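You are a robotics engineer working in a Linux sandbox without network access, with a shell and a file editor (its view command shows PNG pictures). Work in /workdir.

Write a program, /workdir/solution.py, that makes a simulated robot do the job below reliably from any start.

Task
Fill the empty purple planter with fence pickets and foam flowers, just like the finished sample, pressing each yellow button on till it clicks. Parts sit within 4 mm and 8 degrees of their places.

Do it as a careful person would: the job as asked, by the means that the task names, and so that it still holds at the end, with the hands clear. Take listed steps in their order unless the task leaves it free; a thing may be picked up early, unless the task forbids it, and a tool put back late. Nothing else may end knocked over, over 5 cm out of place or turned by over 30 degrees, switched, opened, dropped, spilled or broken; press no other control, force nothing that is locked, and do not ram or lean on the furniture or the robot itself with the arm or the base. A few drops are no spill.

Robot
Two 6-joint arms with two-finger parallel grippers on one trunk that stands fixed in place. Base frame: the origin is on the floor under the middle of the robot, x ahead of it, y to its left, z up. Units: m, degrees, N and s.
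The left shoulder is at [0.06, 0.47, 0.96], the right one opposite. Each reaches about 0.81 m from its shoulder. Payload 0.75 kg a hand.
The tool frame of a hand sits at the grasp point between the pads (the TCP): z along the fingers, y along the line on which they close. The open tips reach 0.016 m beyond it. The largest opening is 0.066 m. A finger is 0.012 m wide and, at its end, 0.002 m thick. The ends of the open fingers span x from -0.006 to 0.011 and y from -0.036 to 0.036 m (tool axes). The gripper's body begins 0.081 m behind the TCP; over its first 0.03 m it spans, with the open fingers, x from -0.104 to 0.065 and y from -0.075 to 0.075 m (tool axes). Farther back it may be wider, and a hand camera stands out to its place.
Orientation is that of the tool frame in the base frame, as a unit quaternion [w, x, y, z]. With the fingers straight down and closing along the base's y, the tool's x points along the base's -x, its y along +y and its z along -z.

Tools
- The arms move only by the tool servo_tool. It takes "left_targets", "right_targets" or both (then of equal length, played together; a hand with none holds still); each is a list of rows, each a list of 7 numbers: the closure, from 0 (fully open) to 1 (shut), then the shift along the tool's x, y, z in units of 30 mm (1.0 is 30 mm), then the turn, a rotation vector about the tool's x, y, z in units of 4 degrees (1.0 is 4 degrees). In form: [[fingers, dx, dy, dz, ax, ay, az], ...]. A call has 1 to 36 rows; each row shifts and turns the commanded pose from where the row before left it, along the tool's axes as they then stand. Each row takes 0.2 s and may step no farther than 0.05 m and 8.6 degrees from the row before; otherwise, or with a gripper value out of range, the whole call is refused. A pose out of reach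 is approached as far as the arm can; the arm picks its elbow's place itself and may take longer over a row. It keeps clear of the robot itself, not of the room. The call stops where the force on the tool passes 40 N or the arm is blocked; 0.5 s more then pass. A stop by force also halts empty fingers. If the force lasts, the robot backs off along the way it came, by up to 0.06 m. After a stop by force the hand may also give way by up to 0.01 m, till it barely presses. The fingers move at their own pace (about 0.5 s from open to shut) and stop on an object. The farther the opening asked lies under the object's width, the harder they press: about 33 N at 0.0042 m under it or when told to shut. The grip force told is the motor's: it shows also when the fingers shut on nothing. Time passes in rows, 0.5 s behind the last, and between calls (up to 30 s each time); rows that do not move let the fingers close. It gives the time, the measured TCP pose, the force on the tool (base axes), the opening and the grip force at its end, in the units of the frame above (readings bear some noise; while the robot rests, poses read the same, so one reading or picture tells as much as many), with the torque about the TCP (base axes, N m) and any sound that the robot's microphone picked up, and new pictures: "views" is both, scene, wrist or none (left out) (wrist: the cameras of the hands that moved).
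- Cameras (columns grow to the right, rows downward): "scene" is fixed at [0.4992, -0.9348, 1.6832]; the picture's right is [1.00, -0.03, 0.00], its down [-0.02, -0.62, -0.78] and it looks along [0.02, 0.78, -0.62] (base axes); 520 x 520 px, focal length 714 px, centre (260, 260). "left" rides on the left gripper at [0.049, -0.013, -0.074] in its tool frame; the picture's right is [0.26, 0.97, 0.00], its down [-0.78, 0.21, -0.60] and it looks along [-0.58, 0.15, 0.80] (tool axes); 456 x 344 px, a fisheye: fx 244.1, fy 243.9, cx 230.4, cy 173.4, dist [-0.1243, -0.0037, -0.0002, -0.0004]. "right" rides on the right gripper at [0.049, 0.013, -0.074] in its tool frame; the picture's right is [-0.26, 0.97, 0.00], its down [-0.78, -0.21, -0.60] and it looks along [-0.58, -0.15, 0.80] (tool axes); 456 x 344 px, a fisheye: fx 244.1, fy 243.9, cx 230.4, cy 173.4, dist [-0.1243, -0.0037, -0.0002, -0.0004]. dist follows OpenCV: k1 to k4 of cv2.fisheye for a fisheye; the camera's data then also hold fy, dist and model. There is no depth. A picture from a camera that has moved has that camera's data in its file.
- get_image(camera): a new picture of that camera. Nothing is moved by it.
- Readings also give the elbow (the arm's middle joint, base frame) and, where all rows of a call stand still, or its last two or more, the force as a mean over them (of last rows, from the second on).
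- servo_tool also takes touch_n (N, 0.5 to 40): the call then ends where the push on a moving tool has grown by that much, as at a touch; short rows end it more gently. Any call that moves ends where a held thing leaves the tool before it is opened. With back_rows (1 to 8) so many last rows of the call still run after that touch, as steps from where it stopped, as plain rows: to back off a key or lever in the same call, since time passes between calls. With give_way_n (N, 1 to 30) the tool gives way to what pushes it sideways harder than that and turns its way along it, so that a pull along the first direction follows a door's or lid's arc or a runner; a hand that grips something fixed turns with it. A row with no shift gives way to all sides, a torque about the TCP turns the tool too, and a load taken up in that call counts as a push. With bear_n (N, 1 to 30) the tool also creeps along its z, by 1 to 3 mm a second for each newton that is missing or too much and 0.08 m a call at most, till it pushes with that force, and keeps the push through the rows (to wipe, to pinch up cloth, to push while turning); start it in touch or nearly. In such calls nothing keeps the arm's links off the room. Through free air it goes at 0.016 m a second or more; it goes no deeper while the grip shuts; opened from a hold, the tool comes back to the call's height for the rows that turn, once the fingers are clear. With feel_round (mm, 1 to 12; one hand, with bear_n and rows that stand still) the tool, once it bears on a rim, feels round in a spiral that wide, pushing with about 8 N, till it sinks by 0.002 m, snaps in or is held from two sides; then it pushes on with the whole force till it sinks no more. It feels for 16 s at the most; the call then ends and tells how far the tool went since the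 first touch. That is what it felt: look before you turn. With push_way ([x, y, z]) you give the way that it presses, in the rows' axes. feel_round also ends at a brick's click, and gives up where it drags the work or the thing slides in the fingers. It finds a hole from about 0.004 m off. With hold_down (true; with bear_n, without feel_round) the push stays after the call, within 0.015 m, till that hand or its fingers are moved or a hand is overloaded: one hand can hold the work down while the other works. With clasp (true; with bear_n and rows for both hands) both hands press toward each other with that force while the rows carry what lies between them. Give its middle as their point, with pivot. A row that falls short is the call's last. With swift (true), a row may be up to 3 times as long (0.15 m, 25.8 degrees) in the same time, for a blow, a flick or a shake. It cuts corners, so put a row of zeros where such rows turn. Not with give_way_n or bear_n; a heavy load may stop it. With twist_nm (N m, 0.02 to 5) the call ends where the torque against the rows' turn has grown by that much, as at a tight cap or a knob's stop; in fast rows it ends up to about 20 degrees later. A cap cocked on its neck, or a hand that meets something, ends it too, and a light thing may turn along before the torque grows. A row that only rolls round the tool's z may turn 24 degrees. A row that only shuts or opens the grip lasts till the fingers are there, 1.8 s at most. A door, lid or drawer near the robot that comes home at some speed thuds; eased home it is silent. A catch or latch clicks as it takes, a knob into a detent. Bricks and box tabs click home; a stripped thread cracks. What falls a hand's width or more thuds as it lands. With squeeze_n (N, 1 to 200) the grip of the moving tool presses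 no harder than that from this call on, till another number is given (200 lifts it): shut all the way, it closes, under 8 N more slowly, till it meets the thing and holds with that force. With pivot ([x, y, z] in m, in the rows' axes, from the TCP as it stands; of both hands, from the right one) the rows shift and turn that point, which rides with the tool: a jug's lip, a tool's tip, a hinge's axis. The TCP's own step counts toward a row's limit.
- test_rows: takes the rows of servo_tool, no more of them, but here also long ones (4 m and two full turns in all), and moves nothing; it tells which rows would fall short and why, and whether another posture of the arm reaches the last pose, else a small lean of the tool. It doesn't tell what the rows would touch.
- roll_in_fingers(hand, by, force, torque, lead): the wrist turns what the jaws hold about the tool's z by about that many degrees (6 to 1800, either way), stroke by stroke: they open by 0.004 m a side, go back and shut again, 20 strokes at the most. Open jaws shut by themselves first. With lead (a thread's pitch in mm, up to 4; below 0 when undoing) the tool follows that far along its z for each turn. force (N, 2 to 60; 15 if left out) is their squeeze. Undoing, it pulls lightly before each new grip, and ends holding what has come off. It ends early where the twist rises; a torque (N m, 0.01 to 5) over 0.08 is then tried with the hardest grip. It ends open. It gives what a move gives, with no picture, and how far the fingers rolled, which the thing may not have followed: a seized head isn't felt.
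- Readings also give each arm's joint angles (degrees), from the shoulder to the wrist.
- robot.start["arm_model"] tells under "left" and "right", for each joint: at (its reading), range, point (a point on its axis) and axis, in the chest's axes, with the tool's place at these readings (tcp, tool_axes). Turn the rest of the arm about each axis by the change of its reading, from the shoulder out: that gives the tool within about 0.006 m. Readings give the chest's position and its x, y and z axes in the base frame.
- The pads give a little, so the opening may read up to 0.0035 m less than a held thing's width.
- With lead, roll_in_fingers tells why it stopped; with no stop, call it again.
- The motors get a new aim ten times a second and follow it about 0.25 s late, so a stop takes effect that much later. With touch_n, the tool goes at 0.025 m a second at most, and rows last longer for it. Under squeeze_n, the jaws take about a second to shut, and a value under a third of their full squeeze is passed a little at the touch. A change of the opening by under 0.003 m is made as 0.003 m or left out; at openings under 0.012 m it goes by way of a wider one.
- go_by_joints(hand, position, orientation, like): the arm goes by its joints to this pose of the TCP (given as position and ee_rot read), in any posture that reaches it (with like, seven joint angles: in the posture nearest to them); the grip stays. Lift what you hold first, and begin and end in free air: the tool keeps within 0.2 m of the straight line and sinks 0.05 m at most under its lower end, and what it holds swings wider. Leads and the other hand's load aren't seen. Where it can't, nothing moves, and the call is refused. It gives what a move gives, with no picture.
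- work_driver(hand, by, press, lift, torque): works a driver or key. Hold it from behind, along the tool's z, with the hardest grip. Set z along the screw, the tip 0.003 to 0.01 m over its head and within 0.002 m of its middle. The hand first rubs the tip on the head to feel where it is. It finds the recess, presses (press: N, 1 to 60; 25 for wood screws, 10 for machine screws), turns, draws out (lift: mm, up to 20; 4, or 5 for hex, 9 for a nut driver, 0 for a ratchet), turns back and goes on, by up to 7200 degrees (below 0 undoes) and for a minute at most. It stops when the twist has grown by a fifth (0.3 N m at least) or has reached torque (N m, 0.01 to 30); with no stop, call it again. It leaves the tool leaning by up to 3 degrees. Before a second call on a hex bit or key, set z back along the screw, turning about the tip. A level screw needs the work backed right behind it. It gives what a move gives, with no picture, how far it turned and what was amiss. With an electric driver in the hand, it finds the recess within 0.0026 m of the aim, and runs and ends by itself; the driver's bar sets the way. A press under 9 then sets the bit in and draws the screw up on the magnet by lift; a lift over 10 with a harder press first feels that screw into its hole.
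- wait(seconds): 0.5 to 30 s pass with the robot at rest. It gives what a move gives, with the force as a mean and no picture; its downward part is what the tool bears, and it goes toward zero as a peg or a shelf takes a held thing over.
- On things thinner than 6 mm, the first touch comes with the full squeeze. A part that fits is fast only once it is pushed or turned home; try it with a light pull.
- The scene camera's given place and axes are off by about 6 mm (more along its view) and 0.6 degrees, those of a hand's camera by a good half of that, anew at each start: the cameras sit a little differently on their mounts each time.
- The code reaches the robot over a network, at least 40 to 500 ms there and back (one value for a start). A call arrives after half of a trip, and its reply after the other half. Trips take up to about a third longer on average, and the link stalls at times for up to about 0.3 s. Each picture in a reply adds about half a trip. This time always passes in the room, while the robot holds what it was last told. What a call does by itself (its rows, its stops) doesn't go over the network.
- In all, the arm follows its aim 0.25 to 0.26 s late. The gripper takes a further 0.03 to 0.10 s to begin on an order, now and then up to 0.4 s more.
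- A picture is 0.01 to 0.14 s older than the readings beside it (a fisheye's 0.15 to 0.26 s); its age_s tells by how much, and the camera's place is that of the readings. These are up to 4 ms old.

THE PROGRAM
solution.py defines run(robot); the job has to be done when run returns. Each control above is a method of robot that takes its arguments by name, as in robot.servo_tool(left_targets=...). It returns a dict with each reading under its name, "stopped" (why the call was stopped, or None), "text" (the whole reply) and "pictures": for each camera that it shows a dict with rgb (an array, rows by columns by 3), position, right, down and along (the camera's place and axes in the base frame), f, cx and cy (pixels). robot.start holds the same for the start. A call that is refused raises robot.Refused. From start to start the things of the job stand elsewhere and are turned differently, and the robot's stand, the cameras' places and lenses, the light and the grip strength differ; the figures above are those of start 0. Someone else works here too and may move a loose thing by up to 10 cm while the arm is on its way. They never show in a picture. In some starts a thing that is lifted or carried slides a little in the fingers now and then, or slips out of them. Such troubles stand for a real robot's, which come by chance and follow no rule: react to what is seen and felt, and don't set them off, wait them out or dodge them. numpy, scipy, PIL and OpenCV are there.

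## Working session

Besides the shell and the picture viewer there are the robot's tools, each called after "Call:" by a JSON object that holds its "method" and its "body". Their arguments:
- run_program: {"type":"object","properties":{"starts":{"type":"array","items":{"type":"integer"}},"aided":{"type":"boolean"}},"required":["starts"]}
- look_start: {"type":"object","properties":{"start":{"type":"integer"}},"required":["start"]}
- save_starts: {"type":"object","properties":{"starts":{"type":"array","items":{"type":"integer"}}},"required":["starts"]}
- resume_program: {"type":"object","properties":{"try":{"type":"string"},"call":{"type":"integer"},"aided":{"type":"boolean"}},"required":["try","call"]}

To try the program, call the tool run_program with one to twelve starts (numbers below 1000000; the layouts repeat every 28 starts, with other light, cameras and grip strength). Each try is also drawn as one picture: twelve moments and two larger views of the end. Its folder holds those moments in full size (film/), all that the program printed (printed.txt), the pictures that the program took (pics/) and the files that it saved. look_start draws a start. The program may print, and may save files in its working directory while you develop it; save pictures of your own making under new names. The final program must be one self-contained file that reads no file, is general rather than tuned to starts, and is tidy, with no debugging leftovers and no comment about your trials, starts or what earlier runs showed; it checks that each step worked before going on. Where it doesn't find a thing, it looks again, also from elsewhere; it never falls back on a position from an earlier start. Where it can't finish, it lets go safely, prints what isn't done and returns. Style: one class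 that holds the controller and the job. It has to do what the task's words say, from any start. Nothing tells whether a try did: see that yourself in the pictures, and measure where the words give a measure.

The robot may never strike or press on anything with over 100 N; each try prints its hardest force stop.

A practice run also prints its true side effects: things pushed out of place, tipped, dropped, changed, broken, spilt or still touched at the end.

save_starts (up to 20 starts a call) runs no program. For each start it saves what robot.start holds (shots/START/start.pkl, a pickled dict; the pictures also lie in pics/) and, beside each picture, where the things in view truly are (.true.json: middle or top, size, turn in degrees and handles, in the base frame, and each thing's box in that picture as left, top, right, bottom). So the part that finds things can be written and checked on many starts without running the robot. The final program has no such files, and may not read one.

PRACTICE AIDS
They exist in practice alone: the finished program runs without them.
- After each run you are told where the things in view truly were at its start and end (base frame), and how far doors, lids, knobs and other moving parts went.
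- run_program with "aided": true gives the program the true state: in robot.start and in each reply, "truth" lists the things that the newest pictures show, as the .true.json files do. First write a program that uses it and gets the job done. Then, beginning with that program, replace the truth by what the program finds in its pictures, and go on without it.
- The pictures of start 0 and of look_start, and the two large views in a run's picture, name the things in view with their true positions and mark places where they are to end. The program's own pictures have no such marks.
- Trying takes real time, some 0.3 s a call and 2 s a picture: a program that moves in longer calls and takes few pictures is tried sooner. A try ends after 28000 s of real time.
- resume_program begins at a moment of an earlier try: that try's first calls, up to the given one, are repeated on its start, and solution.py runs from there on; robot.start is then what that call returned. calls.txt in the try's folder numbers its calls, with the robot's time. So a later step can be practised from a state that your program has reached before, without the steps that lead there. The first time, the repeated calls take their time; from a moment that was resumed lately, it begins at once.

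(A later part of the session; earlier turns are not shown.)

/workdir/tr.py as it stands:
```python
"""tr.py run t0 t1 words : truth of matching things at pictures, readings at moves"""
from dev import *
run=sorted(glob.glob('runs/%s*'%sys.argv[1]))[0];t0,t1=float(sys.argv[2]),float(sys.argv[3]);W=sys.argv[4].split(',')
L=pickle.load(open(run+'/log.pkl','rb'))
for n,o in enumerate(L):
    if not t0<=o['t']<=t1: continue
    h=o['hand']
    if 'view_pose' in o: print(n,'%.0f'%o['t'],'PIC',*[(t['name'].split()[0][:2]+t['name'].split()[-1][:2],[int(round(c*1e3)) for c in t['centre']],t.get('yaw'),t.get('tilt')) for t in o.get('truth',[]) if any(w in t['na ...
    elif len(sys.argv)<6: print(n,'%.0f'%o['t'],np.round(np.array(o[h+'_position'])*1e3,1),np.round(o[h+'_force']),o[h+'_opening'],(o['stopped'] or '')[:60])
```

```bash
cd /workdir; python3 tr.py 040_start260 958 1016 "button,tall stem,short stem,medium stem" x | cut -c1-250| sed -e "s/'//g"; python3 - <<'EOF'
import glob,re
# how often were the lookouts in thread exhausted?
for run in sorted(glob.glob('runs/04[0-9]_*')+glob.glob('runs/05*_*')+glob.glob('runs/039_*')):
    try: lines=open(run+'/dbg.txt').read().split('\n')
    except: continue
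    held=None;n=0
    for l in lines:
        w=l.split()
        if len(w)<3: continue
        if w[1]=='PLAN': held=None;n=0
        if w[1]=='locate':
            if ' held ' in l: held=' '.join(w[3:w.index('held')])
            elif held and ('blossom' in held or 'button' in held):
                n=0 if '*' in l else n+1
                if n>=3: print(run[5:],w[0],held,n,l[8:70])
EOF
```

```text
674 958 PIC (flbu, [289, 10, 766], -51.0, 0) (flbu, [410, 27, 919], -25.0, 1) (flbu, [446, 146, 866], 167.0, 0)
676 961 PIC (flbu, [289, 10, 766], -51.0, 0) (flbu, [435, 38, 869], -25.0, 1) (flbu, [446, 146, 866], 167.0, 0)
678 965 PIC (flbu, [289, 10, 766], -51.0, 0) (flbu, [436, 37, 859], -25.0, 1) (flbu, [446, 146, 866], 167.0, 0)
681 967 PIC (flbu, [289, 10, 766], -51.0, 0) (flbu, [439, 38, 854], -25.0, 1) (flbu, [446, 146, 866], 167.0, 0)
694 978 PIC (flbu, [289, 10, 766], -51.0, 0) (flbu, [436, 38, 861], -25.0, 1) (flbu, [446, 146, 866], 167.0, 0)
696 982 PIC (flbu, [289, 10, 766], -51.0, 0) (flbu, [438, 37, 873], -56.0, 1) (flbu, [446, 146, 866], 167.0, 0)
698 985 PIC (flbu, [289, 10, 766], -51.0, 0) (flbu, [439, 40, 859], -56.0, 1) (flbu, [446, 146, 866], 167.0, 0)
700 986 PIC (flbu, [289, 10, 766], -51.0, 0) (flbu, [439, 39, 852], -56.0, 1) (flbu, [446, 146, 866], 167.0, 0)
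718 1002 PIC (flbu, [289, 10, 766], -51.0, 0) (flbu, [434, 37, 859], -49.0, 36) (flbu, [446, 146, 866], 167.0, 0)
721 1012 PIC (flbu, [289, 10, 766], -51.0, 0) (flbu, [328, -68, 779], -178.0, 34) (flbu, [446, 146, 866], 167.0, 0)
039_start251 770 button 3 cate 487 button  0.00/0/0.0 0.00/0/0.0 [0. 0. 0. 0. 0. 0.]
039_start251 770 button 4 cate 487 button  0.00/0/0.0 0.00/0/0.0 [0. 0. 0. 0. 0. 0.]
039_start251 770 button 5 cate 487 button  0.00/0/0.0 0.00/0/0.0 [0. 0. 0. 0. 0. 0.]
039_start251 770 button 6 cate 487 button  0.00/0/0.0 0.00/0/0.0 [0. 0. 0. 0. 0. 0.]
039_start251 770 button 7 cate 487 button  0.00/0/0.0 0.00/0/0.0 [0. 0. 0. 0. 0. 0.]
039_start251 770 button 8 cate 487 button  0.00/21/0.0 0.00/18/0.0 [0. 0. 0. 0. 0. 0.]
039_start251 770 button 9 cate 487 button  0.15/20/0.0 0.15/20/0.0 [ 1.76 -0.83  0.72  0
039_start251 770 button 10 cate 487 button  0.04/25/0.0 0.00/25/0.0 [ 1.25 -1.4   0.36  0
039_start251 770 button 11 cate 487 button  0.05/20/0.0 0.10/20/0.0 [ 0.68 -1.62  0.64  0
039_start251 770 button 12 cate 487 button  0.00/21/0.0 0.00/21/0.0 [0. 0. 0. 0. 0. 0.]
039_start251 770 button 3 cate 487 button  0.00/0/0.0 0.00/0/0.0 [0. 0. 0. 0. 0. 0.]
039_start251 770 button 4 cate 487 button  0.00/0/0.0 0.00/0/0.0 [0. 0. 0. 0. 0. 0.]
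039_start251 842 button 3 cate 517 button  0.00/0/0.0 0.00/0/0.0 [0. 0. 0. 0. 0. 0.]
039_start251 842 button 4 cate 517 button  0.00/0/0.0 0.00/0/0.0 [0. 0. 0. 0. 0. 0.]
039_start251 842 button 5 cate 517 button  0.00/0/0.0 0.00/0/0.0 [0. 0. 0. 0. 0. 0.]
039_start251 842 button 6 cate 517 button  0.00/0/0.0 0.00/0/0.0 [0. 0. 0. 0. 0. 0.]
039_start251 842 button 7 cate 517 button  0.00/0/0.0 0.00/0/0.0 [0. 0. 0. 0. 0. 0.]
039_start251 842 button 8 cate 517 button  0.00/15/0.0 0.00/15/0.0 [0. 0. 0. 0. 0. 0.]
039_start251 842 button 9 cate 517 button  0.00/11/0.0 0.00/11/0.0 [0. 0. 0. 0. 0. 0.]
039_start251 842 button 10 cate 517 button  0.00/0/0.0 0.00/0/0.0 [0. 0. 0. 0. 0. 0.]
039_start251 1111 button 3 ocate 675 button  0.00/0/0.0 0.00/0/0.0 [0. 0. 0. 0. 0. 0.]
039_start251 1111 button 3 ocate 675 button  0.00/13/0.0 0.00/13/0.0 [0. 0. 0. 0. 0. 0.]
039_start251 1111 button 4 ocate 675 button  0.00/21/0.0 0.00/21/0.0 [0. 0. 0. 0. 0. 0.]
039_start251 1111 button 5 ocate 675 button  0.00/18/0.0 0.00/18/0.0 [0. 0. 0. 0. 0. 0.]
039_start251 1111 button 6 ocate 675 button  0.00/17/0.0 0.00/17/0.0 [0. 0. 0. 0. 0. 0.]
039_start251 1111 button 7 ocate 675 button  0.00/0/0.0 0.00/0/0.0 [0. 0. 0. 0. 0. 0.]
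039_start251 1240 button 3 ocate 736 button  0.00/0/0.0 0.00/0/0.0 [0. 0. 0. 0. 0. 0.]
039_start251 1240 button 4 ocate 736 button  0.00/0/0.0 0.00/0/0.0 [0. 0. 0. 0. 0. 0.]
039_start251 1240 button 5 ocate 736 button  0.00/0/0.0 0.00/0/0.0 [0. 0. 0. 0. 0. 0.]
039_start251 1240 button 6 ocate 736 button  0.00/0/0.0 0.00/0/0.0 [0. 0. 0. 0. 0. 0.]
039_start251 1240 button 7 ocate 736 button  0.00/15/0.0 0.00/15/0.0 [0. 0. 0. 0. 0. 0.]
039_start251 1240 button 8 ocate 736 button  0.00/15/0.0 0.00/15/0.0 [0. 0. 0. 0. 0. 0.]
039_start251 1240 button 9 ocate 736 button  0.00/15/0.0 0.00/15/0.0 [0. 0. 0. 0. 0. 0.]
039_start251 1240 button 10 ocate 736 button  0.00/18/0.0 0.00/18/0.0 [0. 0. 0. 0. 0. 0.]
039_start251 1641 button 3 ocate 1002 button  0.07/29/0.0 0.14/29/0.0 [-1.58 -1.42 -0.1  
039_start251 1641 button 4 ocate 1002 button  0.14/22/0.0 0.23/22/0.0 [ 2.18 -1.28  1.81 
039_start251 1641 button 5 ocate 1002 button  0.18/22/0.0 0.17/23/0.0 [-2.36  0.76 -0.9  
039_start251 1641 button 6 ocate 1002 button  0.00/0/0.0 0.00/0/0.0 [0. 0. 0. 0. 0. 0.]
039_start251 1641 button 7 ocate 1002 button  0.00/0/0.0 0.00/0/0.0 [0. 0. 0. 0. 0. 0.]
039_start251 1641 button 8 ocate 1002 button  0.00/0/0.0 0.00/0/0.0 [0. 0. 0. 0. 0. 0.]
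039_start251 1641 button 9 ocate 1002 button  0.00/0/0.0 0.00/0/0.0 [0. 0. 0. 0. 0. 0.]
039_start251 1641 button 10 ocate 1002 button  0.00/0/0.0 0.00/0/0.0 [0. 0. 0. 0. 0. 0.]
039_start251 1687 button 11 ocate 1020 button  0.00/0/0.0 0.00/0/0.0 [0. 0. 0. 0. 0. 0.]
039_start251 1687 button 12 ocate 1020 button  0.14/21/0.0 0.05/21/0.0 [ 0.56  1.05  0.47 
039_start251 1687 button 13 ocate 1020 button  0.00/0/0.0 0.00/10/0.0 [0. 0. 0. 0. 0. 0.]
039_start251 1687 button 14 ocate 1020 button  0.09/22/0.0 0.09/22/0.0 [-2.7  -0.49 -0.5  
039_start251 1687 button 3 ocate 1020 button  0.00/10/0.0 0.00/10/0.0 [0. 0. 0. 0. 0. 0.]
039_start251 1711 button 4 ocate 1031 button  0.00/15/0.0 0.00/15/0.0 [0. 0. 0. 0. 0. 0.]
039_start251 1711 button 5 ocate 1031 button  0.00/0/0.0 0.00/0/0.0 [0. 0. 0. 0. 0. 0.]
039_start251 1711 button 6 ocate 1031 button  0.00/0/0.0 0.00/0/0.0 [0. 0. 0. 0. 0. 0.]
039_start251 1711 button 7 ocate 1031 button  0.00/0/0.0 0.00/0/0.0 [0. 0. 0. 0. 0. 0.]
039_start251 1711 button 8 ocate 1031 button  0.00/13/0.0 0.00/13/0.0 [0. 0. 0. 0. 0. 0.]
039_start251 1711 button 9 ocate 1031 button  0.13/23/0.0 0.17/23/0.0 [-0.59  0.28 -0.01 
039_start251 1711 button 10 ocate 1031 button  0.14/22/0.0 0.09/22/0.0 [-2.65 -1.14 -0.12 
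039_start251 1711 button 11 ocate 1031 button  0.00/29/0.0 0.10/29/0.0 [0. 0. 0. 0. 0. 0.]
039_start251 1711 button 12 ocate 1031 button  0.23/22/0.0 0.18/22/0.0 [ 2.44  0.16  1.8  
039_start251 1711 button 13 ocate 1031 button  0.09/22/0.0 0.05/22/0.0 [-1.4   0.77 -0.13 
039_start251 1711 button 14 ocate 1031 button  0.00/8/0.0 0.00/8/0.0 [0. 0. 0. 0. 0. 0.]
039_start251 1711 button 15 ocate 1031 button  0.00/6/0.0 0.00/0/0.0 [0. 0. 0. 0. 0. 0.]
039_start251 1711 button 16 ocate 1031 button  0.00/0/0.0 0.00/0/0.0 [0. 0. 0. 0. 0. 0.]
039_start251 1711 button 17 ocate 1031 button  0.00/0/0.0 0.00/0/0.0 [0. 0. 0. 0. 0. 0.]
039_start251 1711 button 18 ocate 1031 button  0.00/6/0.0 0.00/6/0.0 [0. 0. 0. 0. 0. 0.]
039_start251 1758 button 19 ocate 1049 button  0.00/0/0.0 0.00/0/0.0 [0. 0. 0. 0. 0. 0.]
039_start251 1758 button 3 ocate 1049 button  0.00/0/0.0 0.00/0/0.0 [0. 0. 0. 0. 0. 0.]
039_start251 1758 button 4 ocate 1049 button  0.00/0/0.0 0.00/0/0.0 [0. 0. 0. 0. 0. 0.]
039_start251 1758 button 5 ocate 1049 button  0.00/0/0.0 0.00/0/0.0 [0. 0. 0. 0. 0. 0.]
039_start251 1758 button 6 ocate 1049 button  0.00/10/0.0 0.00/10/0.0 [0. 0. 0. 0. 0. 0.]
039_start251 1758 button 7 ocate 1049 button  0.00/0/0.0 0.00/0/0.0 [0. 0. 0. 0. 0. 0.]
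039_start251 1758 button 8 ocate 1049 button  0.15/20/0.0 0.15/20/0.0 [-0.85  0.42 -0.07 
039_start251 1758 button 9 ocate 1049 button  0.00/8/0.0 0.00/0/0.0 [0. 0. 0. 0. 0. 0.]
039_start251 1758 button 10 ocate 1049 button  0.21/19/0.0 0.14/22/0.0 [ 0.33 -2.8   1.1  
039_start251 1758 button 11 ocate 1049 button  0.00/11/0.0 0.00/0/0.0 [0. 0. 0. 0. 0. 0.]
039_start251 1758 button 12 ocate 1049 button  0.00/0/0.0 0.00/0/0.0 [0. 0. 0. 0. 0. 0.]
039_start251 1758 button 13 ocate 1049 button  0.00/0/0.0 0.00/0/0.0 [0. 0. 0. 0. 0. 0.]
039_start251 1758 button 14 ocate 1049 button  0.00/10/0.0 0.00/10/0.0 [0. 0. 0. 0. 0. 0.]
039_start253 543 button 3 cate 368 button  0.00/0/0.0 0.00/0/0.0 [0. 0. 0. 0. 0. 0.]
039_start253 543 button 4 cate 368 button  0.00/0/0.0 0.00/0/0.0 [0. 0. 0. 0. 0. 0.]
039_start253 543 button 5 cate 368 button  0.00/0/0.0 0.00/0/0.0 [0. 0. 0. 0. 0. 0.]
039_start253 543 button 6 cate 368 button  0.06/16/0.0 0.12/17/0.0 [ 0.64  0.96 -0.58 -0
039_start253 543 button 7 cate 368 button  0.12/16/0.0 0.20/15/0.0 [-0.59 -1.15  0.68  0
039_start253 543 button 8 cate 368 button  0.00/22/0.0 0.05/19/0.0 [0. 0. 0. 0. 0. 0.]
039_start253 543 button 3 cate 368 button  0.00/0/0.0 0.00/0/0.0 [0. 0. 0. 0. 0. 0.]
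039_start253 576 button 3 cate 390 red blossom  0.17/71/0.0 0.22/72/0.0 [ 1.22 -1.07  0.
039_start253 578 button 4 cate 392 red blossom  0.25/61/0.0 0.20/59/0.0 [8.000e-01 1.000
039_start253 581 button 5 cate 394 red blossom  0.23/65/0.0 0.24/66/0.0 [ 1.17 -1.11  0.
039_start253 583 button 6 cate 396 red blossom  0.26/54/0.0 0.30/53/0.0 [ 1.   -0.59  0.
039_start253 586 button 7 cate 398 red blossom  0.20/55/0.0 0.22/54/0.0 [ 1.27 -1.66  0.
039_start253 588 button 8 cate 400 red blossom  0.19/58/0.0 0.21/58/0.0 [ 1.31 -1.35  0.
039_start253 590 button 9 cate 402 red blossom  0.19/47/0.0 0.22/45/0.0 [ 1.91 -1.92  0.
039_start253 593 button 10 cate 404 red blossom  0.20/44/0.0 0.25/40/0.0 [  2.2    0.59  
039_start253 595 button 11 cate 406 red blossom  0.28/43/0.0 0.22/45/0.0 [ 1.02 -0.61  0.
039_start253 599 button 12 cate 408 red blossom  0.33/48/0.0 0.28/50/0.0 [-0.21  0.85 -0.
039_start253 604 button 13 cate 410 red blossom  0.22/41/0.0 0.24/42/0.0 [-1.57 -1.91  0.
039_start253 634 button 3 cate 425 red blossom  0.17/35/0.0 0.41/37/0.0 [-2.06  0.39  0.
039_start253 634 button 4 cate 425 red blossom  0.25/28/0.0 0.50/32/0.0 [-0.79 -0.48 -0.
039_start253 634 button 3 cate 425 red blossom  0.25/55/0.0 0.25/55/0.0 [-0.94 -0.42 -0.
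039_start253 634 button 4 cate 425 red blossom  0.21/52/0.0 0.24/54/0.0 [ 0.84  0.91  0.
039_start253 634 button 5 cate 425 red blossom  0.31/42/0.0 0.10/42/0.0 [ 1.45 -2.14 -0.
039_start253 659 button 3 cate 436 button  0.00/0/0.0 0.00/0/0.0 [0. 0. 0. 0. 0. 0.]
039_start253 659 button 4 cate 436 button  0.00/0/0.0 0.00/0/0.0 [0. 0. 0. 0. 0. 0.]
039_start253 659 button 5 cate 436 button  0.00/0/0.0 0.00/0/0.0 [0. 0. 0. 0. 0. 0.]
039_start253 659 button 6 cate 436 button  0.00/0/0.0 0.00/0/0.0 [0. 0. 0. 0. 0. 0.]
039_start253 659 button 7 cate 436 button  0.00/0/0.0 0.00/0/0.0 [0. 0. 0. 0. 0. 0.]
039_start253 659 button 8 cate 436 button  0.00/0/0.0 0.00/0/0.0 [0. 0. 0. 0. 0. 0.]
039_start253 659 button 9 cate 436 button  0.00/0/0.0 0.00/0/0.0 [0. 0. 0. 0. 0. 0.]
039_start253 659 button 10 cate 436 button  0.00/0/0.0 0.00/0/0.0 [0. 0. 0. 0. 0. 0.]
039_start253 659 button 11 cate 436 button  0.00/0/0.0 0.00/0/0.0 [0. 0. 0. 0. 0. 0.]
039_start253 659 button 12 cate 436 button  0.00/13/0.0 0.00/13/0.0 [0. 0. 0. 0. 0. 0.]
039_start253 659 button 13 cate 436 button  0.00/0/0.0 0.00/0/0.0 [0. 0. 0. 0. 0. 0.]
039_start253 659 button 14 cate 436 button  0.00/0/0.0 0.00/0/0.0 [0. 0. 0. 0. 0. 0.]
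039_start253 659 button 15 cate 436 button  0.06/17/0.0 0.06/17/0.0 [-0.74 -0.88  0.    0
039_start253 848 button 3 cate 554 button  0.00/0/0.0 0.00/0/0.0 [0. 0. 0. 0. 0. 0.]
039_start253 848 button 4 cate 554 button  0.00/0/0.0 0.00/0/0.0 [0. 0. 0. 0. 0. 0.]
039_start253 848 button 5 cate 554 button  0.00/0/0.0 0.00/0/0.0 [0. 0. 0. 0. 0. 0.]
039_start253 1111 button 3 ocate 735 button  0.14/29/0.0 0.16/25/0.0 [ 0.23  2.24 -0.26 -
039_start253 1111 button 4 ocate 735 button  0.19/21/0.0 0.20/20/0.0 [ 0.96  1.4   0.29 -
039_start253 1111 button 5 ocate 735 button  0.09/22/0.0 0.23/22/0.0 [-0.48  2.    0.48 -
039_start253 1111 button 6 ocate 735 button  0.00/0/0.0 0.00/0/0.0 [0. 0. 0. 0. 0. 0.]
039_start253 1111 button 7 ocate 735 button  0.00/0/0.0 0.00/0/0.0 [0. 0. 0. 0. 0. 0.]
039_start253 1111 button 8 ocate 735 button  0.00/0/0.0 0.00/0/0.0 [0. 0. 0. 0. 0. 0.]
039_start253 1111 button 9 ocate 735 button  0.00/0/0.0 0.00/0/0.0 [0. 0. 0. 0. 0. 0.]
039_start253 1111 button 10 ocate 735 button  0.00/0/0.0 0.00/0/0.0 [0. 0. 0. 0. 0. 0.]
039_start253 1111 button 11 ocate 735 button  0.00/0/0.0 0.00/0/0.0 [0. 0. 0. 0. 0. 0.]
039_start253 1111 button 12 ocate 735 button  0.00/0/0.0 0.00/0/0.0 [0. 0. 0. 0. 0. 0.]
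039_start253 1111 button 13 ocate 735 button  0.00/0/0.0 0.00/0/0.0 [0. 0. 0. 0. 0. 0.]
039_start253 1111 button 14 ocate 735 button  0.00/0/0.0 0.00/0/0.0 [0. 0. 0. 0. 0. 0.]
039_start253 1111 button 15 ocate 735 button  0.00/7/0.0 0.00/7/0.0 [0. 0. 0. 0. 0. 0.]
039_start253 1155 button 16 ocate 753 button  0.00/0/0.0 0.00/0/0.0 [0. 0. 0. 0. 0. 0.]
039_start253 1155 button 17 ocate 753 button  0.10/10/0.0 0.18/11/0.0 [ 0.42  1.24  0.45 -
039_start253 1155 button 18 ocate 753 button  0.12/17/0.0 0.00/16/0.0 [-1.   -0.98 -0.33  
039_start253 1155 button 3 ocate 753 button  0.00/0/0.0 0.00/0/0.0 [0. 0. 0. 0. 0. 0.]
039_start253 1179 button 3 ocate 764 button  0.07/28/0.0 0.23/26/0.0 [ 1.24  0.83  0.2  -
039_start253 1179 button 4 ocate 764 button  0.20/20/0.0 0.15/20/0.0 [-0.23  2.14 -0.22 -
039_start253 1179 button 5 ocate 764 button  0.18/22/0.0 0.32/19/0.0 [-0.65 -1.7  -1.    
039_start253 1179 button 6 ocate 764 button  0.00/0/0.0 0.00/0/0.0 [0. 0. 0. 0. 0. 0.]
039_start253 1179 button 7 ocate 764 button  0.00/0/0.0 0.00/0/0.0 [0. 0. 0. 0. 0. 0.]
039_start253 1179 button 8 ocate 764 button  0.00/0/0.0 0.00/0/0.0 [0. 0. 0. 0. 0. 0.]
039_start253 1179 button 9 ocate 764 button  0.00/8/0.0 0.00/8/0.0 [0. 0. 0. 0. 0. 0.]
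039_start253 1179 button 10 ocate 764 button  0.00/0/0.0 0.00/0/0.0 [0. 0. 0. 0. 0. 0.]
039_start253 1179 button 11 ocate 764 button  0.00/0/0.0 0.00/0/0.0 [0. 0. 0. 0. 0. 0.]
039_start253 1179 button 12 ocate 764 button  0.00/0/0.0 0.00/0/0.0 [0. 0. 0. 0. 0. 0.]
039_start253 1179 button 13 ocate 764 button  0.00/0/0.0 0.00/0/0.0 [0. 0. 0. 0. 0. 0.]
039_start253 1179 button 14 ocate 764 button  0.00/8/0.0 0.00/8/0.0 [0. 0. 0. 0. 0. 0.]
039_start253 1179 button 15 ocate 764 button  0.00/0/0.0 0.00/0/0.0 [0. 0. 0. 0. 0. 0.]
039_start253 1223 button 3 ocate 782 button  0.09/22/0.0 0.11/19/0.0 [ 0.39 -0.27  0.1  -
039_start253 1223 button 4 ocate 782 button  0.10/21/0.0 0.00/17/0.0 [ 0.08  2.61 -0.87 -
039_start253 1223 button 5 ocate 782 button  0.00/0/0.0 0.00/0/0.0 [0. 0. 0. 0. 0. 0.]
039_start253 1223 button 6 ocate 782 button  0.00/0/0.0 0.00/0/0.0 [0. 0. 0. 0. 0. 0.]
039_start253 1223 button 7 ocate 782 button  0.40/10/0.0 0.27/11/0.0 [ 0.9  -1.74  2.08  
039_start255 849 button 3 cate 634 button  0.00/26/0.0 0.00/26/0.0 [0. 0. 0. 0. 0. 0.]
039_start255 849 button 4 cate 634 button  0.00/22/0.0 0.00/22/0.0 [0. 0. 0. 0. 0. 0.]
039_start255 849 button 5 cate 634 button  0.00/6/0.0 0.00/6/0.0 [0. 0. 0. 0. 0. 0.]
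039_start255 849 button 6 cate 634 button  0.00/17/0.0 0.00/17/0.0 [0. 0. 0. 0. 0. 0.]
039_start255 849 button 7 cate 634 button  0.05/19/0.0 0.18/17/0.0 [ 0.87 -1.87  0.51  0
039_start255 849 button 8 cate 634 button  0.00/19/0.0 0.29/17/0.0 [0. 0. 0. 0. 0. 0.]
039_start255 849 button 9 cate 634 button  0.00/23/0.0 0.39/23/0.0 [0. 0. 0. 0. 0. 0.]
039_start255 849 button 10 cate 634 button  0.00/19/0.0 0.27/15/0.0 [ 0.  0.  0.  0.  0. 
039_start255 896 button 3 cate 661 button  0.00/6/0.0 0.00/6/0.0 [0. 0. 0. 0. 0. 0.]
< truncated lines 169-562 >
...[0. 0. 0. 0. 0. 0.]
051_start325 374 button 10 cate 253 button  0.00/0/0.0 0.00/0/0.0 [0. 0. 0. 0. 0. 0.]
051_start325 374 button 11 cate 253 button  0.00/0/0.0 0.00/0/0.0 [0. 0. 0. 0. 0. 0.]
051_start325 374 button 12 cate 253 button  0.00/0/0.0 0.00/0/0.0 [0. 0. 0. 0. 0. 0.]
051_start325 374 button 13 cate 253 button  0.00/0/0.0 0.00/0/0.0 [0. 0. 0. 0. 0. 0.]
051_start325 374 button 14 cate 253 button  0.00/0/0.0 0.00/0/0.0 [0. 0. 0. 0. 0. 0.]
051_start325 374 button 15 cate 253 button  0.00/18/0.0 0.00/18/0.0 [0. 0. 0. 0. 0. 0.]
051_start325 374 button 16 cate 253 button  0.00/6/0.0 0.00/6/0.0 [0. 0. 0. 0. 0. 0.]
051_start325 374 button 17 cate 253 button  0.00/0/0.0 0.00/0/0.0 [0. 0. 0. 0. 0. 0.]
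051_start325 415 button 3 cate 271 button  0.00/0/0.0 0.00/0/0.0 [0. 0. 0. 0. 0. 0.]
051_start325 415 button 4 cate 271 button  0.00/0/0.0 0.00/0/0.0 [0. 0. 0. 0. 0. 0.]
051_start325 415 button 5 cate 271 button  0.00/0/0.0 0.00/0/0.0 [0. 0. 0. 0. 0. 0.]
051_start325 415 button 6 cate 271 button  0.00/0/0.0 0.00/0/0.0 [0. 0. 0. 0. 0. 0.]
051_start325 415 button 7 cate 271 button  0.00/0/0.0 0.00/0/0.0 [0. 0. 0. 0. 0. 0.]
051_start325 415 button 8 cate 271 button  0.00/0/0.0 0.00/0/0.0 [0. 0. 0. 0. 0. 0.]
051_start325 415 button 3 cate 271 button  0.00/0/0.0 0.00/0/0.0 [0. 0. 0. 0. 0. 0.]
051_start325 415 button 4 cate 271 button  0.00/0/0.0 0.00/0/0.0 [0. 0. 0. 0. 0. 0.]
051_start325 415 button 5 cate 271 button  0.00/0/0.0 0.00/0/0.0 [0. 0. 0. 0. 0. 0.]
051_start325 415 button 6 cate 271 button  0.00/0/0.0 0.00/0/0.0 [0. 0. 0. 0. 0. 0.]
051_start325 415 button 7 cate 271 button  0.00/0/0.0 0.00/0/0.0 [0. 0. 0. 0. 0. 0.]
051_start325 436 button 3 cate 282 button  0.00/0/0.0 0.00/0/0.0 [0. 0. 0. 0. 0. 0.]
051_start325 436 button 4 cate 282 button  0.00/0/0.0 0.00/0/0.0 [0. 0. 0. 0. 0. 0.]
051_start325 436 button 5 cate 282 button  0.00/0/0.0 0.00/0/0.0 [0. 0. 0. 0. 0. 0.]
051_start325 436 button 6 cate 282 button  0.00/0/0.0 0.00/0/0.0 [0. 0. 0. 0. 0. 0.]
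051_start325 436 button 7 cate 282 button  0.00/0/0.0 0.00/0/0.0 [0. 0. 0. 0. 0. 0.]
051_start325 436 button 8 cate 282 button  0.00/0/0.0 0.00/0/0.0 [0. 0. 0. 0. 0. 0.]
051_start325 436 button 9 cate 282 button  0.00/0/0.0 0.00/0/0.0 [0. 0. 0. 0. 0. 0.]
051_start325 436 button 10 cate 282 button  0.00/0/0.0 0.00/0/0.0 [0. 0. 0. 0. 0. 0.]
051_start325 436 button 3 cate 282 button  0.00/0/0.0 0.00/0/0.0 [0. 0. 0. 0. 0. 0.]
051_start325 436 button 4 cate 282 button  0.00/0/0.0 0.00/0/0.0 [0. 0. 0. 0. 0. 0.]
051_start325 477 button 5 cate 300 button  0.00/0/0.0 0.00/0/0.0 [0. 0. 0. 0. 0. 0.]
051_start325 477 button 6 cate 300 button  0.00/0/0.0 0.00/0/0.0 [0. 0. 0. 0. 0. 0.]
051_start325 477 button 7 cate 300 button  0.00/0/0.0 0.00/0/0.0 [0. 0. 0. 0. 0. 0.]
051_start325 477 button 8 cate 300 button  0.00/0/0.0 0.00/0/0.0 [0. 0. 0. 0. 0. 0.]
051_start325 477 button 9 cate 300 button  0.00/0/0.0 0.00/0/0.0 [0. 0. 0. 0. 0. 0.]
051_start325 477 button 10 cate 300 button  0.00/0/0.0 0.00/0/0.0 [0. 0. 0. 0. 0. 0.]
051_start325 477 button 11 cate 300 button  0.00/0/0.0 0.00/0/0.0 [0. 0. 0. 0. 0. 0.]
051_start325 477 button 3 cate 300 button  0.00/0/0.0 0.00/0/0.0 [0. 0. 0. 0. 0. 0.]
051_start325 477 button 4 cate 300 button  0.00/0/0.0 0.00/0/0.0 [0. 0. 0. 0. 0. 0.]
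051_start325 882 red blossom 3 cate 514 red blossom  0.00/59/0.0 0.00/59/0.0 [0. 0. 0. 0. 0. 
051_start325 882 red blossom 4 cate 514 red blossom  0.02/43/0.0 0.08/48/0.0 [-0.65  0.93 -0.
051_start325 882 red blossom 5 cate 514 red blossom  0.00/27/0.0 0.00/27/0.0 [0. 0. 0. 0. 0. 
051_start325 882 red blossom 3 cate 514 red blossom  0.55/51/0.0 0.53/51/0.0 [-3.69 -1.32 -0.
051_start325 882 red blossom 4 cate 514 red blossom  0.49/41/0.0 0.35/43/0.0 [-0.98 -0.75  0.
051_start325 882 red blossom 5 cate 514 red blossom  0.23/48/0.0 0.23/48/0.0 [-0.04  0.89  0.
051_start325 882 red blossom 3 cate 514 red blossom  0.51/39/0.0 0.15/40/0.0 [0.28 0.14 0.62 
051_start325 882 red blossom 4 cate 514 red blossom  0.15/48/0.0 0.18/51/0.0 [-2.9  -0.67 -0.
051_start325 882 red blossom 5 cate 514 red blossom  0.28/39/0.0 0.45/42/0.0 [ 0.73  2.12 -0.
051_start325 882 red blossom 6 cate 514 red blossom  0.39/28/0.0 0.44/27/0.0 [-0.52  0.6  -0.
051_start325 882 red blossom 7 cate 514 red blossom  0.40/48/0.0 0.32/50/0.0 [-0.14 -0.09 -0.
051_start325 882 red blossom 8 cate 514 red blossom  0.38/42/0.0 0.43/42/0.0 [0.35 0.51 0.03 
051_start325 882 red blossom 9 cate 514 red blossom  0.26/50/0.0 0.37/49/0.0 [ 1.38  0.23 -0.
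051_start325 882 red blossom 3 cate 514 red blossom  0.51/39/0.0 0.55/40/0.0 [-5.17 -1.54 -0.
051_start325 882 red blossom 4 cate 514 red blossom  0.43/47/0.0 0.38/47/0.0 [ 1.5  -1.04  0.
051_start325 972 red blossom 3 cate 557 short stem  0.06/17/0.0 0.00/18/0.0 [-0.01 -0.73  0.0
051_start325 974 red blossom 4 cate 559 short stem  0.05/20/0.0 0.00/20/0.0 [-0.06  0.21 -0.0
051_start325 976 red blossom 5 cate 561 short stem  0.00/15/0.0 0.00/15/0.0 [0. 0. 0. 0. 0. 0
051_start325 978 red blossom 6 cate 563 short stem  0.06/17/0.0 0.07/14/0.0 [ 0.01  0.2  -0.0
051_start325 980 red blossom 7 cate 565 short stem  0.00/17/0.0 0.00/17/0.0 [0. 0. 0. 0. 0. 0
051_start325 985 red blossom 8 cate 567 short stem  0.00/0/0.0 0.00/0/0.0 [0. 0. 0. 0. 0. 0.]
051_start325 988 red blossom 9 cate 569 short stem  0.00/0/0.0 0.00/0/0.0 [0. 0. 0. 0. 0. 0.]
051_start325 993 red blossom 10 cate 571 short stem  0.00/0/0.0 0.00/0/0.0 [0. 0. 0. 0. 0. 0.]
051_start325 1012 red blossom 11 ocate 587 red blossom  0.08/114/0.0 0.10/122/0.0 [-1.18  0.43 
051_start325 1017 red blossom 12 ocate 589 red blossom  0.09/54/0.0 0.34/59/0.0 [-0.39  2.17 -0
051_start325 1020 red blossom 13 ocate 591 red blossom  0.11/55/0.0 0.32/57/0.0 [ 2.59 -0.58  0
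051_start325 1024 red blossom 14 ocate 593 red blossom  0.23/53/0.0 0.47/58/0.0 [-0.77  1.55 -0
051_start325 1042 red blossom 15 ocate 604 red blossom  0.20/44/0.0 0.17/46/0.0 [-9.200e-01  8.
051_start325 1042 red blossom 16 ocate 604 red blossom  0.10/49/0.0 0.14/51/0.0 [-0.92  1.39 -0
051_start325 1042 red blossom 17 ocate 604 red blossom  0.09/67/0.0 0.22/69/0.0 [ 0.98  1.69 -0
051_start325 1042 red blossom 18 ocate 604 red blossom  0.19/48/0.0 0.20/49/0.0 [-1.44 -0.64 -0
051_start325 1042 red blossom 19 ocate 604 red blossom  0.12/40/0.0 0.12/40/0.0 [-0.14 -0.68 -0
051_start325 1042 red blossom 3 ocate 604 red blossom  0.20/45/0.0 0.20/45/0.0 [-2.71 -0.57  0
051_start325 1042 red blossom 4 ocate 604 red blossom  0.29/45/0.0 0.29/45/0.0 [-0.94 -0.28  0
051_start325 1042 red blossom 5 ocate 604 red blossom  0.23/39/0.0 0.21/39/0.0 [ 0.52 -0.77 -0
051_start325 1042 red blossom 6 ocate 604 red blossom  0.11/45/0.0 0.12/34/0.0 [ 1.54  4.03 -0
051_start325 1042 red blossom 7 ocate 604 red blossom  0.13/38/0.0 0.18/34/0.0 [ 1.44  1.97 -0
051_start325 1042 red blossom 8 ocate 604 red blossom  0.07/30/0.0 0.29/24/0.0 [-0.22 -2.52 -0
051_start325 1042 red blossom 9 ocate 604 red blossom  0.19/27/0.0 0.11/28/0.0 [ 4.8   2.83  0
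051_start325 1042 red blossom 10 ocate 604 red blossom  0.13/30/0.0 0.32/25/0.0 [ 3.72  3.89  0
051_start325 1042 red blossom 11 ocate 604 red blossom  0.26/23/0.0 0.18/22/0.0 [-3.38  5.09 -0
051_start325 1042 red blossom 12 ocate 604 red blossom  0.07/15/0.0 0.08/37/0.0 [ 5.8   1.26  0
051_start325 1042 red blossom 13 ocate 604 red blossom  0.23/31/0.0 0.10/30/0.0 [ 4.21  0.95 -0
051_start325 1042 red blossom 14 ocate 604 red blossom  0.15/40/0.0 0.10/29/0.0 [-3.79 -1.32 -0
051_start325 1042 red blossom 15 ocate 604 red blossom  0.07/15/0.0 0.43/7/0.0 [-0.66  0.22 -0.
051_start325 1042 red blossom 16 ocate 604 red blossom  0.00/19/0.0 0.30/20/0.0 [0. 0. 0. 0. 0.
051_start325 1042 red blossom 17 ocate 604 red blossom  0.19/32/0.0 0.24/29/0.0 [ 1.49  1.57 -0
051_start325 1042 red blossom 18 ocate 604 red blossom  0.15/46/0.0 0.18/45/0.0 [ 3.53  0.73  0
051_start325 1042 red blossom 19 ocate 604 red blossom  0.20/44/0.0 0.20/44/0.0 [ 0.14  1.78 -0
051_start325 1042 red blossom 20 ocate 604 red blossom  0.13/31/0.0 0.16/31/0.0 [ 4.88  0.44  0
051_start325 1642 button 3 ocate 1071 button  0.00/0/0.0 0.00/0/0.0 [0. 0. 0. 0. 0. 0.]
051_start325 1642 button 4 ocate 1071 button  0.00/0/0.0 0.00/0/0.0 [0. 0. 0. 0. 0. 0.]
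051_start325 1642 button 5 ocate 1071 button  0.00/0/0.0 0.00/0/0.0 [0. 0. 0. 0. 0. 0.]
051_start325 1642 button 6 ocate 1071 button  0.00/6/0.0 0.00/6/0.0 [0. 0. 0. 0. 0. 0.]
051_start325 1642 button 7 ocate 1071 button  0.00/0/0.0 0.00/0/0.0 [0. 0. 0. 0. 0. 0.]
051_start325 1642 button 8 ocate 1071 button  0.00/13/0.0 0.00/13/0.0 [0. 0. 0. 0. 0. 0.]
051_start325 1642 button 9 ocate 1071 button  0.00/9/0.0 0.00/9/0.0 [0. 0. 0. 0. 0. 0.]
051_start325 1642 button 10 ocate 1071 button  0.00/0/0.0 0.00/0/0.0 [0. 0. 0. 0. 0. 0.]
051_start325 1642 button 11 ocate 1071 button  0.00/0/0.0 0.00/0/0.0 [0. 0. 0. 0. 0. 0.]
051_start325 1642 button 12 ocate 1071 button  0.00/0/0.0 0.00/0/0.0 [0. 0. 0. 0. 0. 0.]
051_start325 1803 button 3 ocate 1188 red blossom  0.06/64/0.0 0.23/69/0.0 [-0.45  0.06 -
051_start325 1803 button 4 ocate 1188 red blossom  0.09/43/0.0 0.24/46/0.0 [ 0.59 -0.65  
051_start325 1803 button 5 ocate 1188 red blossom  0.15/40/0.0 0.10/41/0.0 [ 0.86  0.79  
051_start325 1803 button 3 ocate 1188 red blossom  0.24/42/0.0 0.21/42/0.0 [ 0.81 -1.34  
051_start325 1803 button 4 ocate 1188 red blossom  0.31/39/0.0 0.28/39/0.0 [-0.2  -1.29 -
051_start325 1803 button 5 ocate 1188 red blossom  0.19/26/0.0 0.13/23/0.0 [ 3.26 -0.34 -
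051_start325 1803 button 6 ocate 1188 red blossom  0.00/6/0.0 0.43/28/0.0 [ 0.  0.  0. -0
051_start325 1803 button 7 ocate 1188 red blossom  0.15/20/0.0 0.10/20/0.0 [ 1.2   2.11 -
051_start325 1803 button 8 ocate 1188 red blossom  0.27/30/0.0 0.10/31/0.0 [ 4.   -0.25 -
051_start325 1803 button 9 ocate 1188 red blossom  0.07/27/0.0 0.11/18/0.0 [ 0.08 -0.04  
051_start325 1803 button 10 ocate 1188 red blossom  0.29/7/0.0 0.11/9/0.0 [ 4.47  1.54  0.
051_start325 1803 button 11 ocate 1188 red blossom  0.27/45/0.0 0.27/45/0.0 [ 3.56  0.92 -
051_start325 1803 button 12 ocate 1188 red blossom  0.32/41/0.0 0.27/33/0.0 [ 0.87 -1.27 -
051_start325 1803 button 13 ocate 1188 red blossom  0.14/42/0.0 0.14/42/0.0 [-0.25 -0.6  -
051_start325 1803 button 14 ocate 1188 red blossom  0.16/37/0.0 0.19/37/0.0 [-0.04 -1.7   
051_start325 1803 button 15 ocate 1188 red blossom  0.03/31/0.0 0.00/29/0.0 [ 3.36  2.13  
051_start325 1803 button 16 ocate 1188 red blossom  0.07/14/0.0 0.07/14/0.0 [ 0.11 -3.07  
051_start325 1803 button 17 ocate 1188 red blossom  0.25/24/0.0 0.25/24/0.0 [-0.02 -1.83 -
051_start325 1803 button 18 ocate 1188 red blossom  0.31/29/0.0 0.23/31/0.0 [ 4.22 -2.81  
051_start325 1803 button 19 ocate 1188 red blossom  0.00/8/0.0 0.40/25/0.0 [0. 0. 0. 0. 0.
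051_start325 1803 button 20 ocate 1188 red blossom  0.48/21/0.0 0.30/23/0.0 [-0.12 -0.08 -
051_start325 1827 button 21 ocate 1199 red blossom  0.20/40/0.0 0.17/41/0.0 [-6.800e-01  8
051_start325 1827 button 22 ocate 1199 red blossom  0.06/49/0.0 0.14/50/0.0 [-0.38  0.49 -
051_start325 1827 button 23 ocate 1199 red blossom  0.15/65/0.0 0.22/68/0.0 [ 1.14  0.45  
051_start325 1827 button 24 ocate 1199 red blossom  0.12/43/0.0 0.14/43/0.0 [-1.71 -1.33 -
051_start325 1827 button 25 ocate 1199 red blossom  0.10/42/0.0 0.10/42/0.0 [ -0.84   0.11
051_start325 1827 button 3 ocate 1199 red blossom  0.17/36/0.0 0.09/33/0.0 [ 1.1  -4.36 -
051_start325 1827 button 4 ocate 1199 red blossom  0.08/25/0.0 0.12/25/0.0 [ 2.5  -1.53  
051_start325 1827 button 5 ocate 1199 red blossom  0.04/26/0.0 0.07/29/0.0 [-0.47  0.17 -
051_start325 1827 button 6 ocate 1199 red blossom  0.21/38/0.0 0.18/38/0.0 [-2.05  1.41  
051_start325 1827 button 7 ocate 1199 red blossom  0.20/46/0.0 0.36/45/0.0 [-2.87 -1.8  -
051_start325 1827 button 8 ocate 1199 red blossom  0.09/45/0.0 0.16/44/0.0 [-1.33 -0.   -
051_start325 1827 button 9 ocate 1199 red blossom  0.19/36/0.0 0.30/33/0.0 [ 0.28 -0.5  -
051_start325 1827 button 10 ocate 1199 red blossom  0.08/38/0.0 0.13/38/0.0 [-0.81  1.68  
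051_start325 1827 button 11 ocate 1199 red blossom  0.11/36/0.0 0.26/31/0.0 [ 0.3  -0.94 -
051_start325 1827 button 12 ocate 1199 red blossom  0.27/41/0.0 0.27/41/0.0 [ 3.15 -3.11  
051_start325 1827 button 13 ocate 1199 red blossom  0.12/40/0.0 0.17/40/0.0 [ 0.36  2.55  
051_start325 1827 button 14 ocate 1199 red blossom  0.26/39/0.0 0.26/39/0.0 [ 0.87  1.68 -
051_start325 1827 button 15 ocate 1199 red blossom  0.15/20/0.0 0.09/22/0.0 [ 0.37  3.93  
051_start325 1827 button 16 ocate 1199 red blossom  0.21/47/0.0 0.32/47/0.0 [-0.89  0.59  
051_start325 1827 button 17 ocate 1199 red blossom  0.12/43/0.0 0.19/42/0.0 [ 0.3   0.22  
051_start325 1827 button 18 ocate 1199 red blossom  0.17/41/0.0 0.10/41/0.0 [-0.78 -0.28 -
051_start325 1827 button 19 ocate 1199 red blossom  0.08/37/0.0 0.17/36/0.0 [ 0.89  1.89  
051_start325 1827 button 20 ocate 1199 red blossom  0.00/28/0.0 0.00/28/0.0 [0. 0. 0. 0. 0
051_start325 1852 button 21 ocate 1210 red blossom  0.24/38/0.0 0.22/41/0.0 [-0.7   0.93 -
051_start325 1852 button 22 ocate 1210 red blossom  0.08/48/0.0 0.14/50/0.0 [ 0.13  0.19 -
051_start325 1852 button 23 ocate 1210 red blossom  0.14/65/0.0 0.23/69/0.0 [ 1.33  0.36  
051_start325 1852 button 24 ocate 1210 red blossom  0.07/42/0.0 0.19/43/0.0 [-0.79 -1.08 -
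051_start325 1852 button 25 ocate 1210 red blossom  0.23/40/0.0 0.10/41/0.0 [  0.51  -1.25
051_start325 1852 button 3 ocate 1210 red blossom  0.21/38/0.0 0.16/32/0.0 [-0.99  7.56 -
051_start325 1852 button 4 ocate 1210 red blossom  0.03/29/0.0 0.12/25/0.0 [ 3.74 -0.9   
051_start325 1852 button 5 ocate 1210 red blossom  0.11/28/0.0 0.13/23/0.0 [-2.26  0.44 -
051_start325 1852 button 6 ocate 1210 red blossom  0.26/38/0.0 0.26/38/0.0 [-3.18 -1.07  
051_start325 1852 button 7 ocate 1210 red blossom  0.29/45/0.0 0.22/46/0.0 [-4.44 -1.41 -
051_start325 1852 button 8 ocate 1210 red blossom  0.16/45/0.0 0.16/44/0.0 [-0.95 -0.3  -
051_start325 1852 button 9 ocate 1210 red blossom  0.24/34/0.0 0.21/33/0.0 [-2.05 -4.1  -
051_start325 1852 button 10 ocate 1210 red blossom  0.11/38/0.0 0.13/38/0.0 [ 0.16 -0.17 -
051_start325 1852 button 11 ocate 1210 red blossom  0.41/32/0.0 0.41/32/0.0 [ 0.56  0.21  
051_start325 1852 button 12 ocate 1210 red blossom  0.20/45/0.0 0.36/47/0.0 [ 0.89 -0.06  
051_start325 1852 button 13 ocate 1210 red blossom  0.24/42/0.0 0.26/42/0.0 [ 4.12  0.13 -
051_start325 1852 button 14 ocate 1210 red blossom  0.32/38/0.0 0.18/34/0.0 [ 0.43 -0.53 -
051_start325 1852 button 15 ocate 1210 red blossom  0.23/13/0.0 0.23/13/0.0 [-5.4   2.89 -
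051_start325 1852 button 16 ocate 1210 red blossom  0.20/45/0.0 0.30/47/0.0 [-0.27  1.23  
051_start325 1852 button 17 ocate 1210 red blossom  0.17/42/0.0 0.34/44/0.0 [-2.76  1.99 -
051_start325 1852 button 18 ocate 1210 red blossom  0.17/41/0.0 0.20/41/0.0 [ 0.18  1.05  
051_start325 1852 button 19 ocate 1210 red blossom  0.14/36/0.0 0.08/36/0.0 [ 1.25 -0.1  -
051_start325 1852 button 20 ocate 1210 red blossom  0.00/27/0.0 0.04/25/0.0 [ 0.  0.  0. -
```

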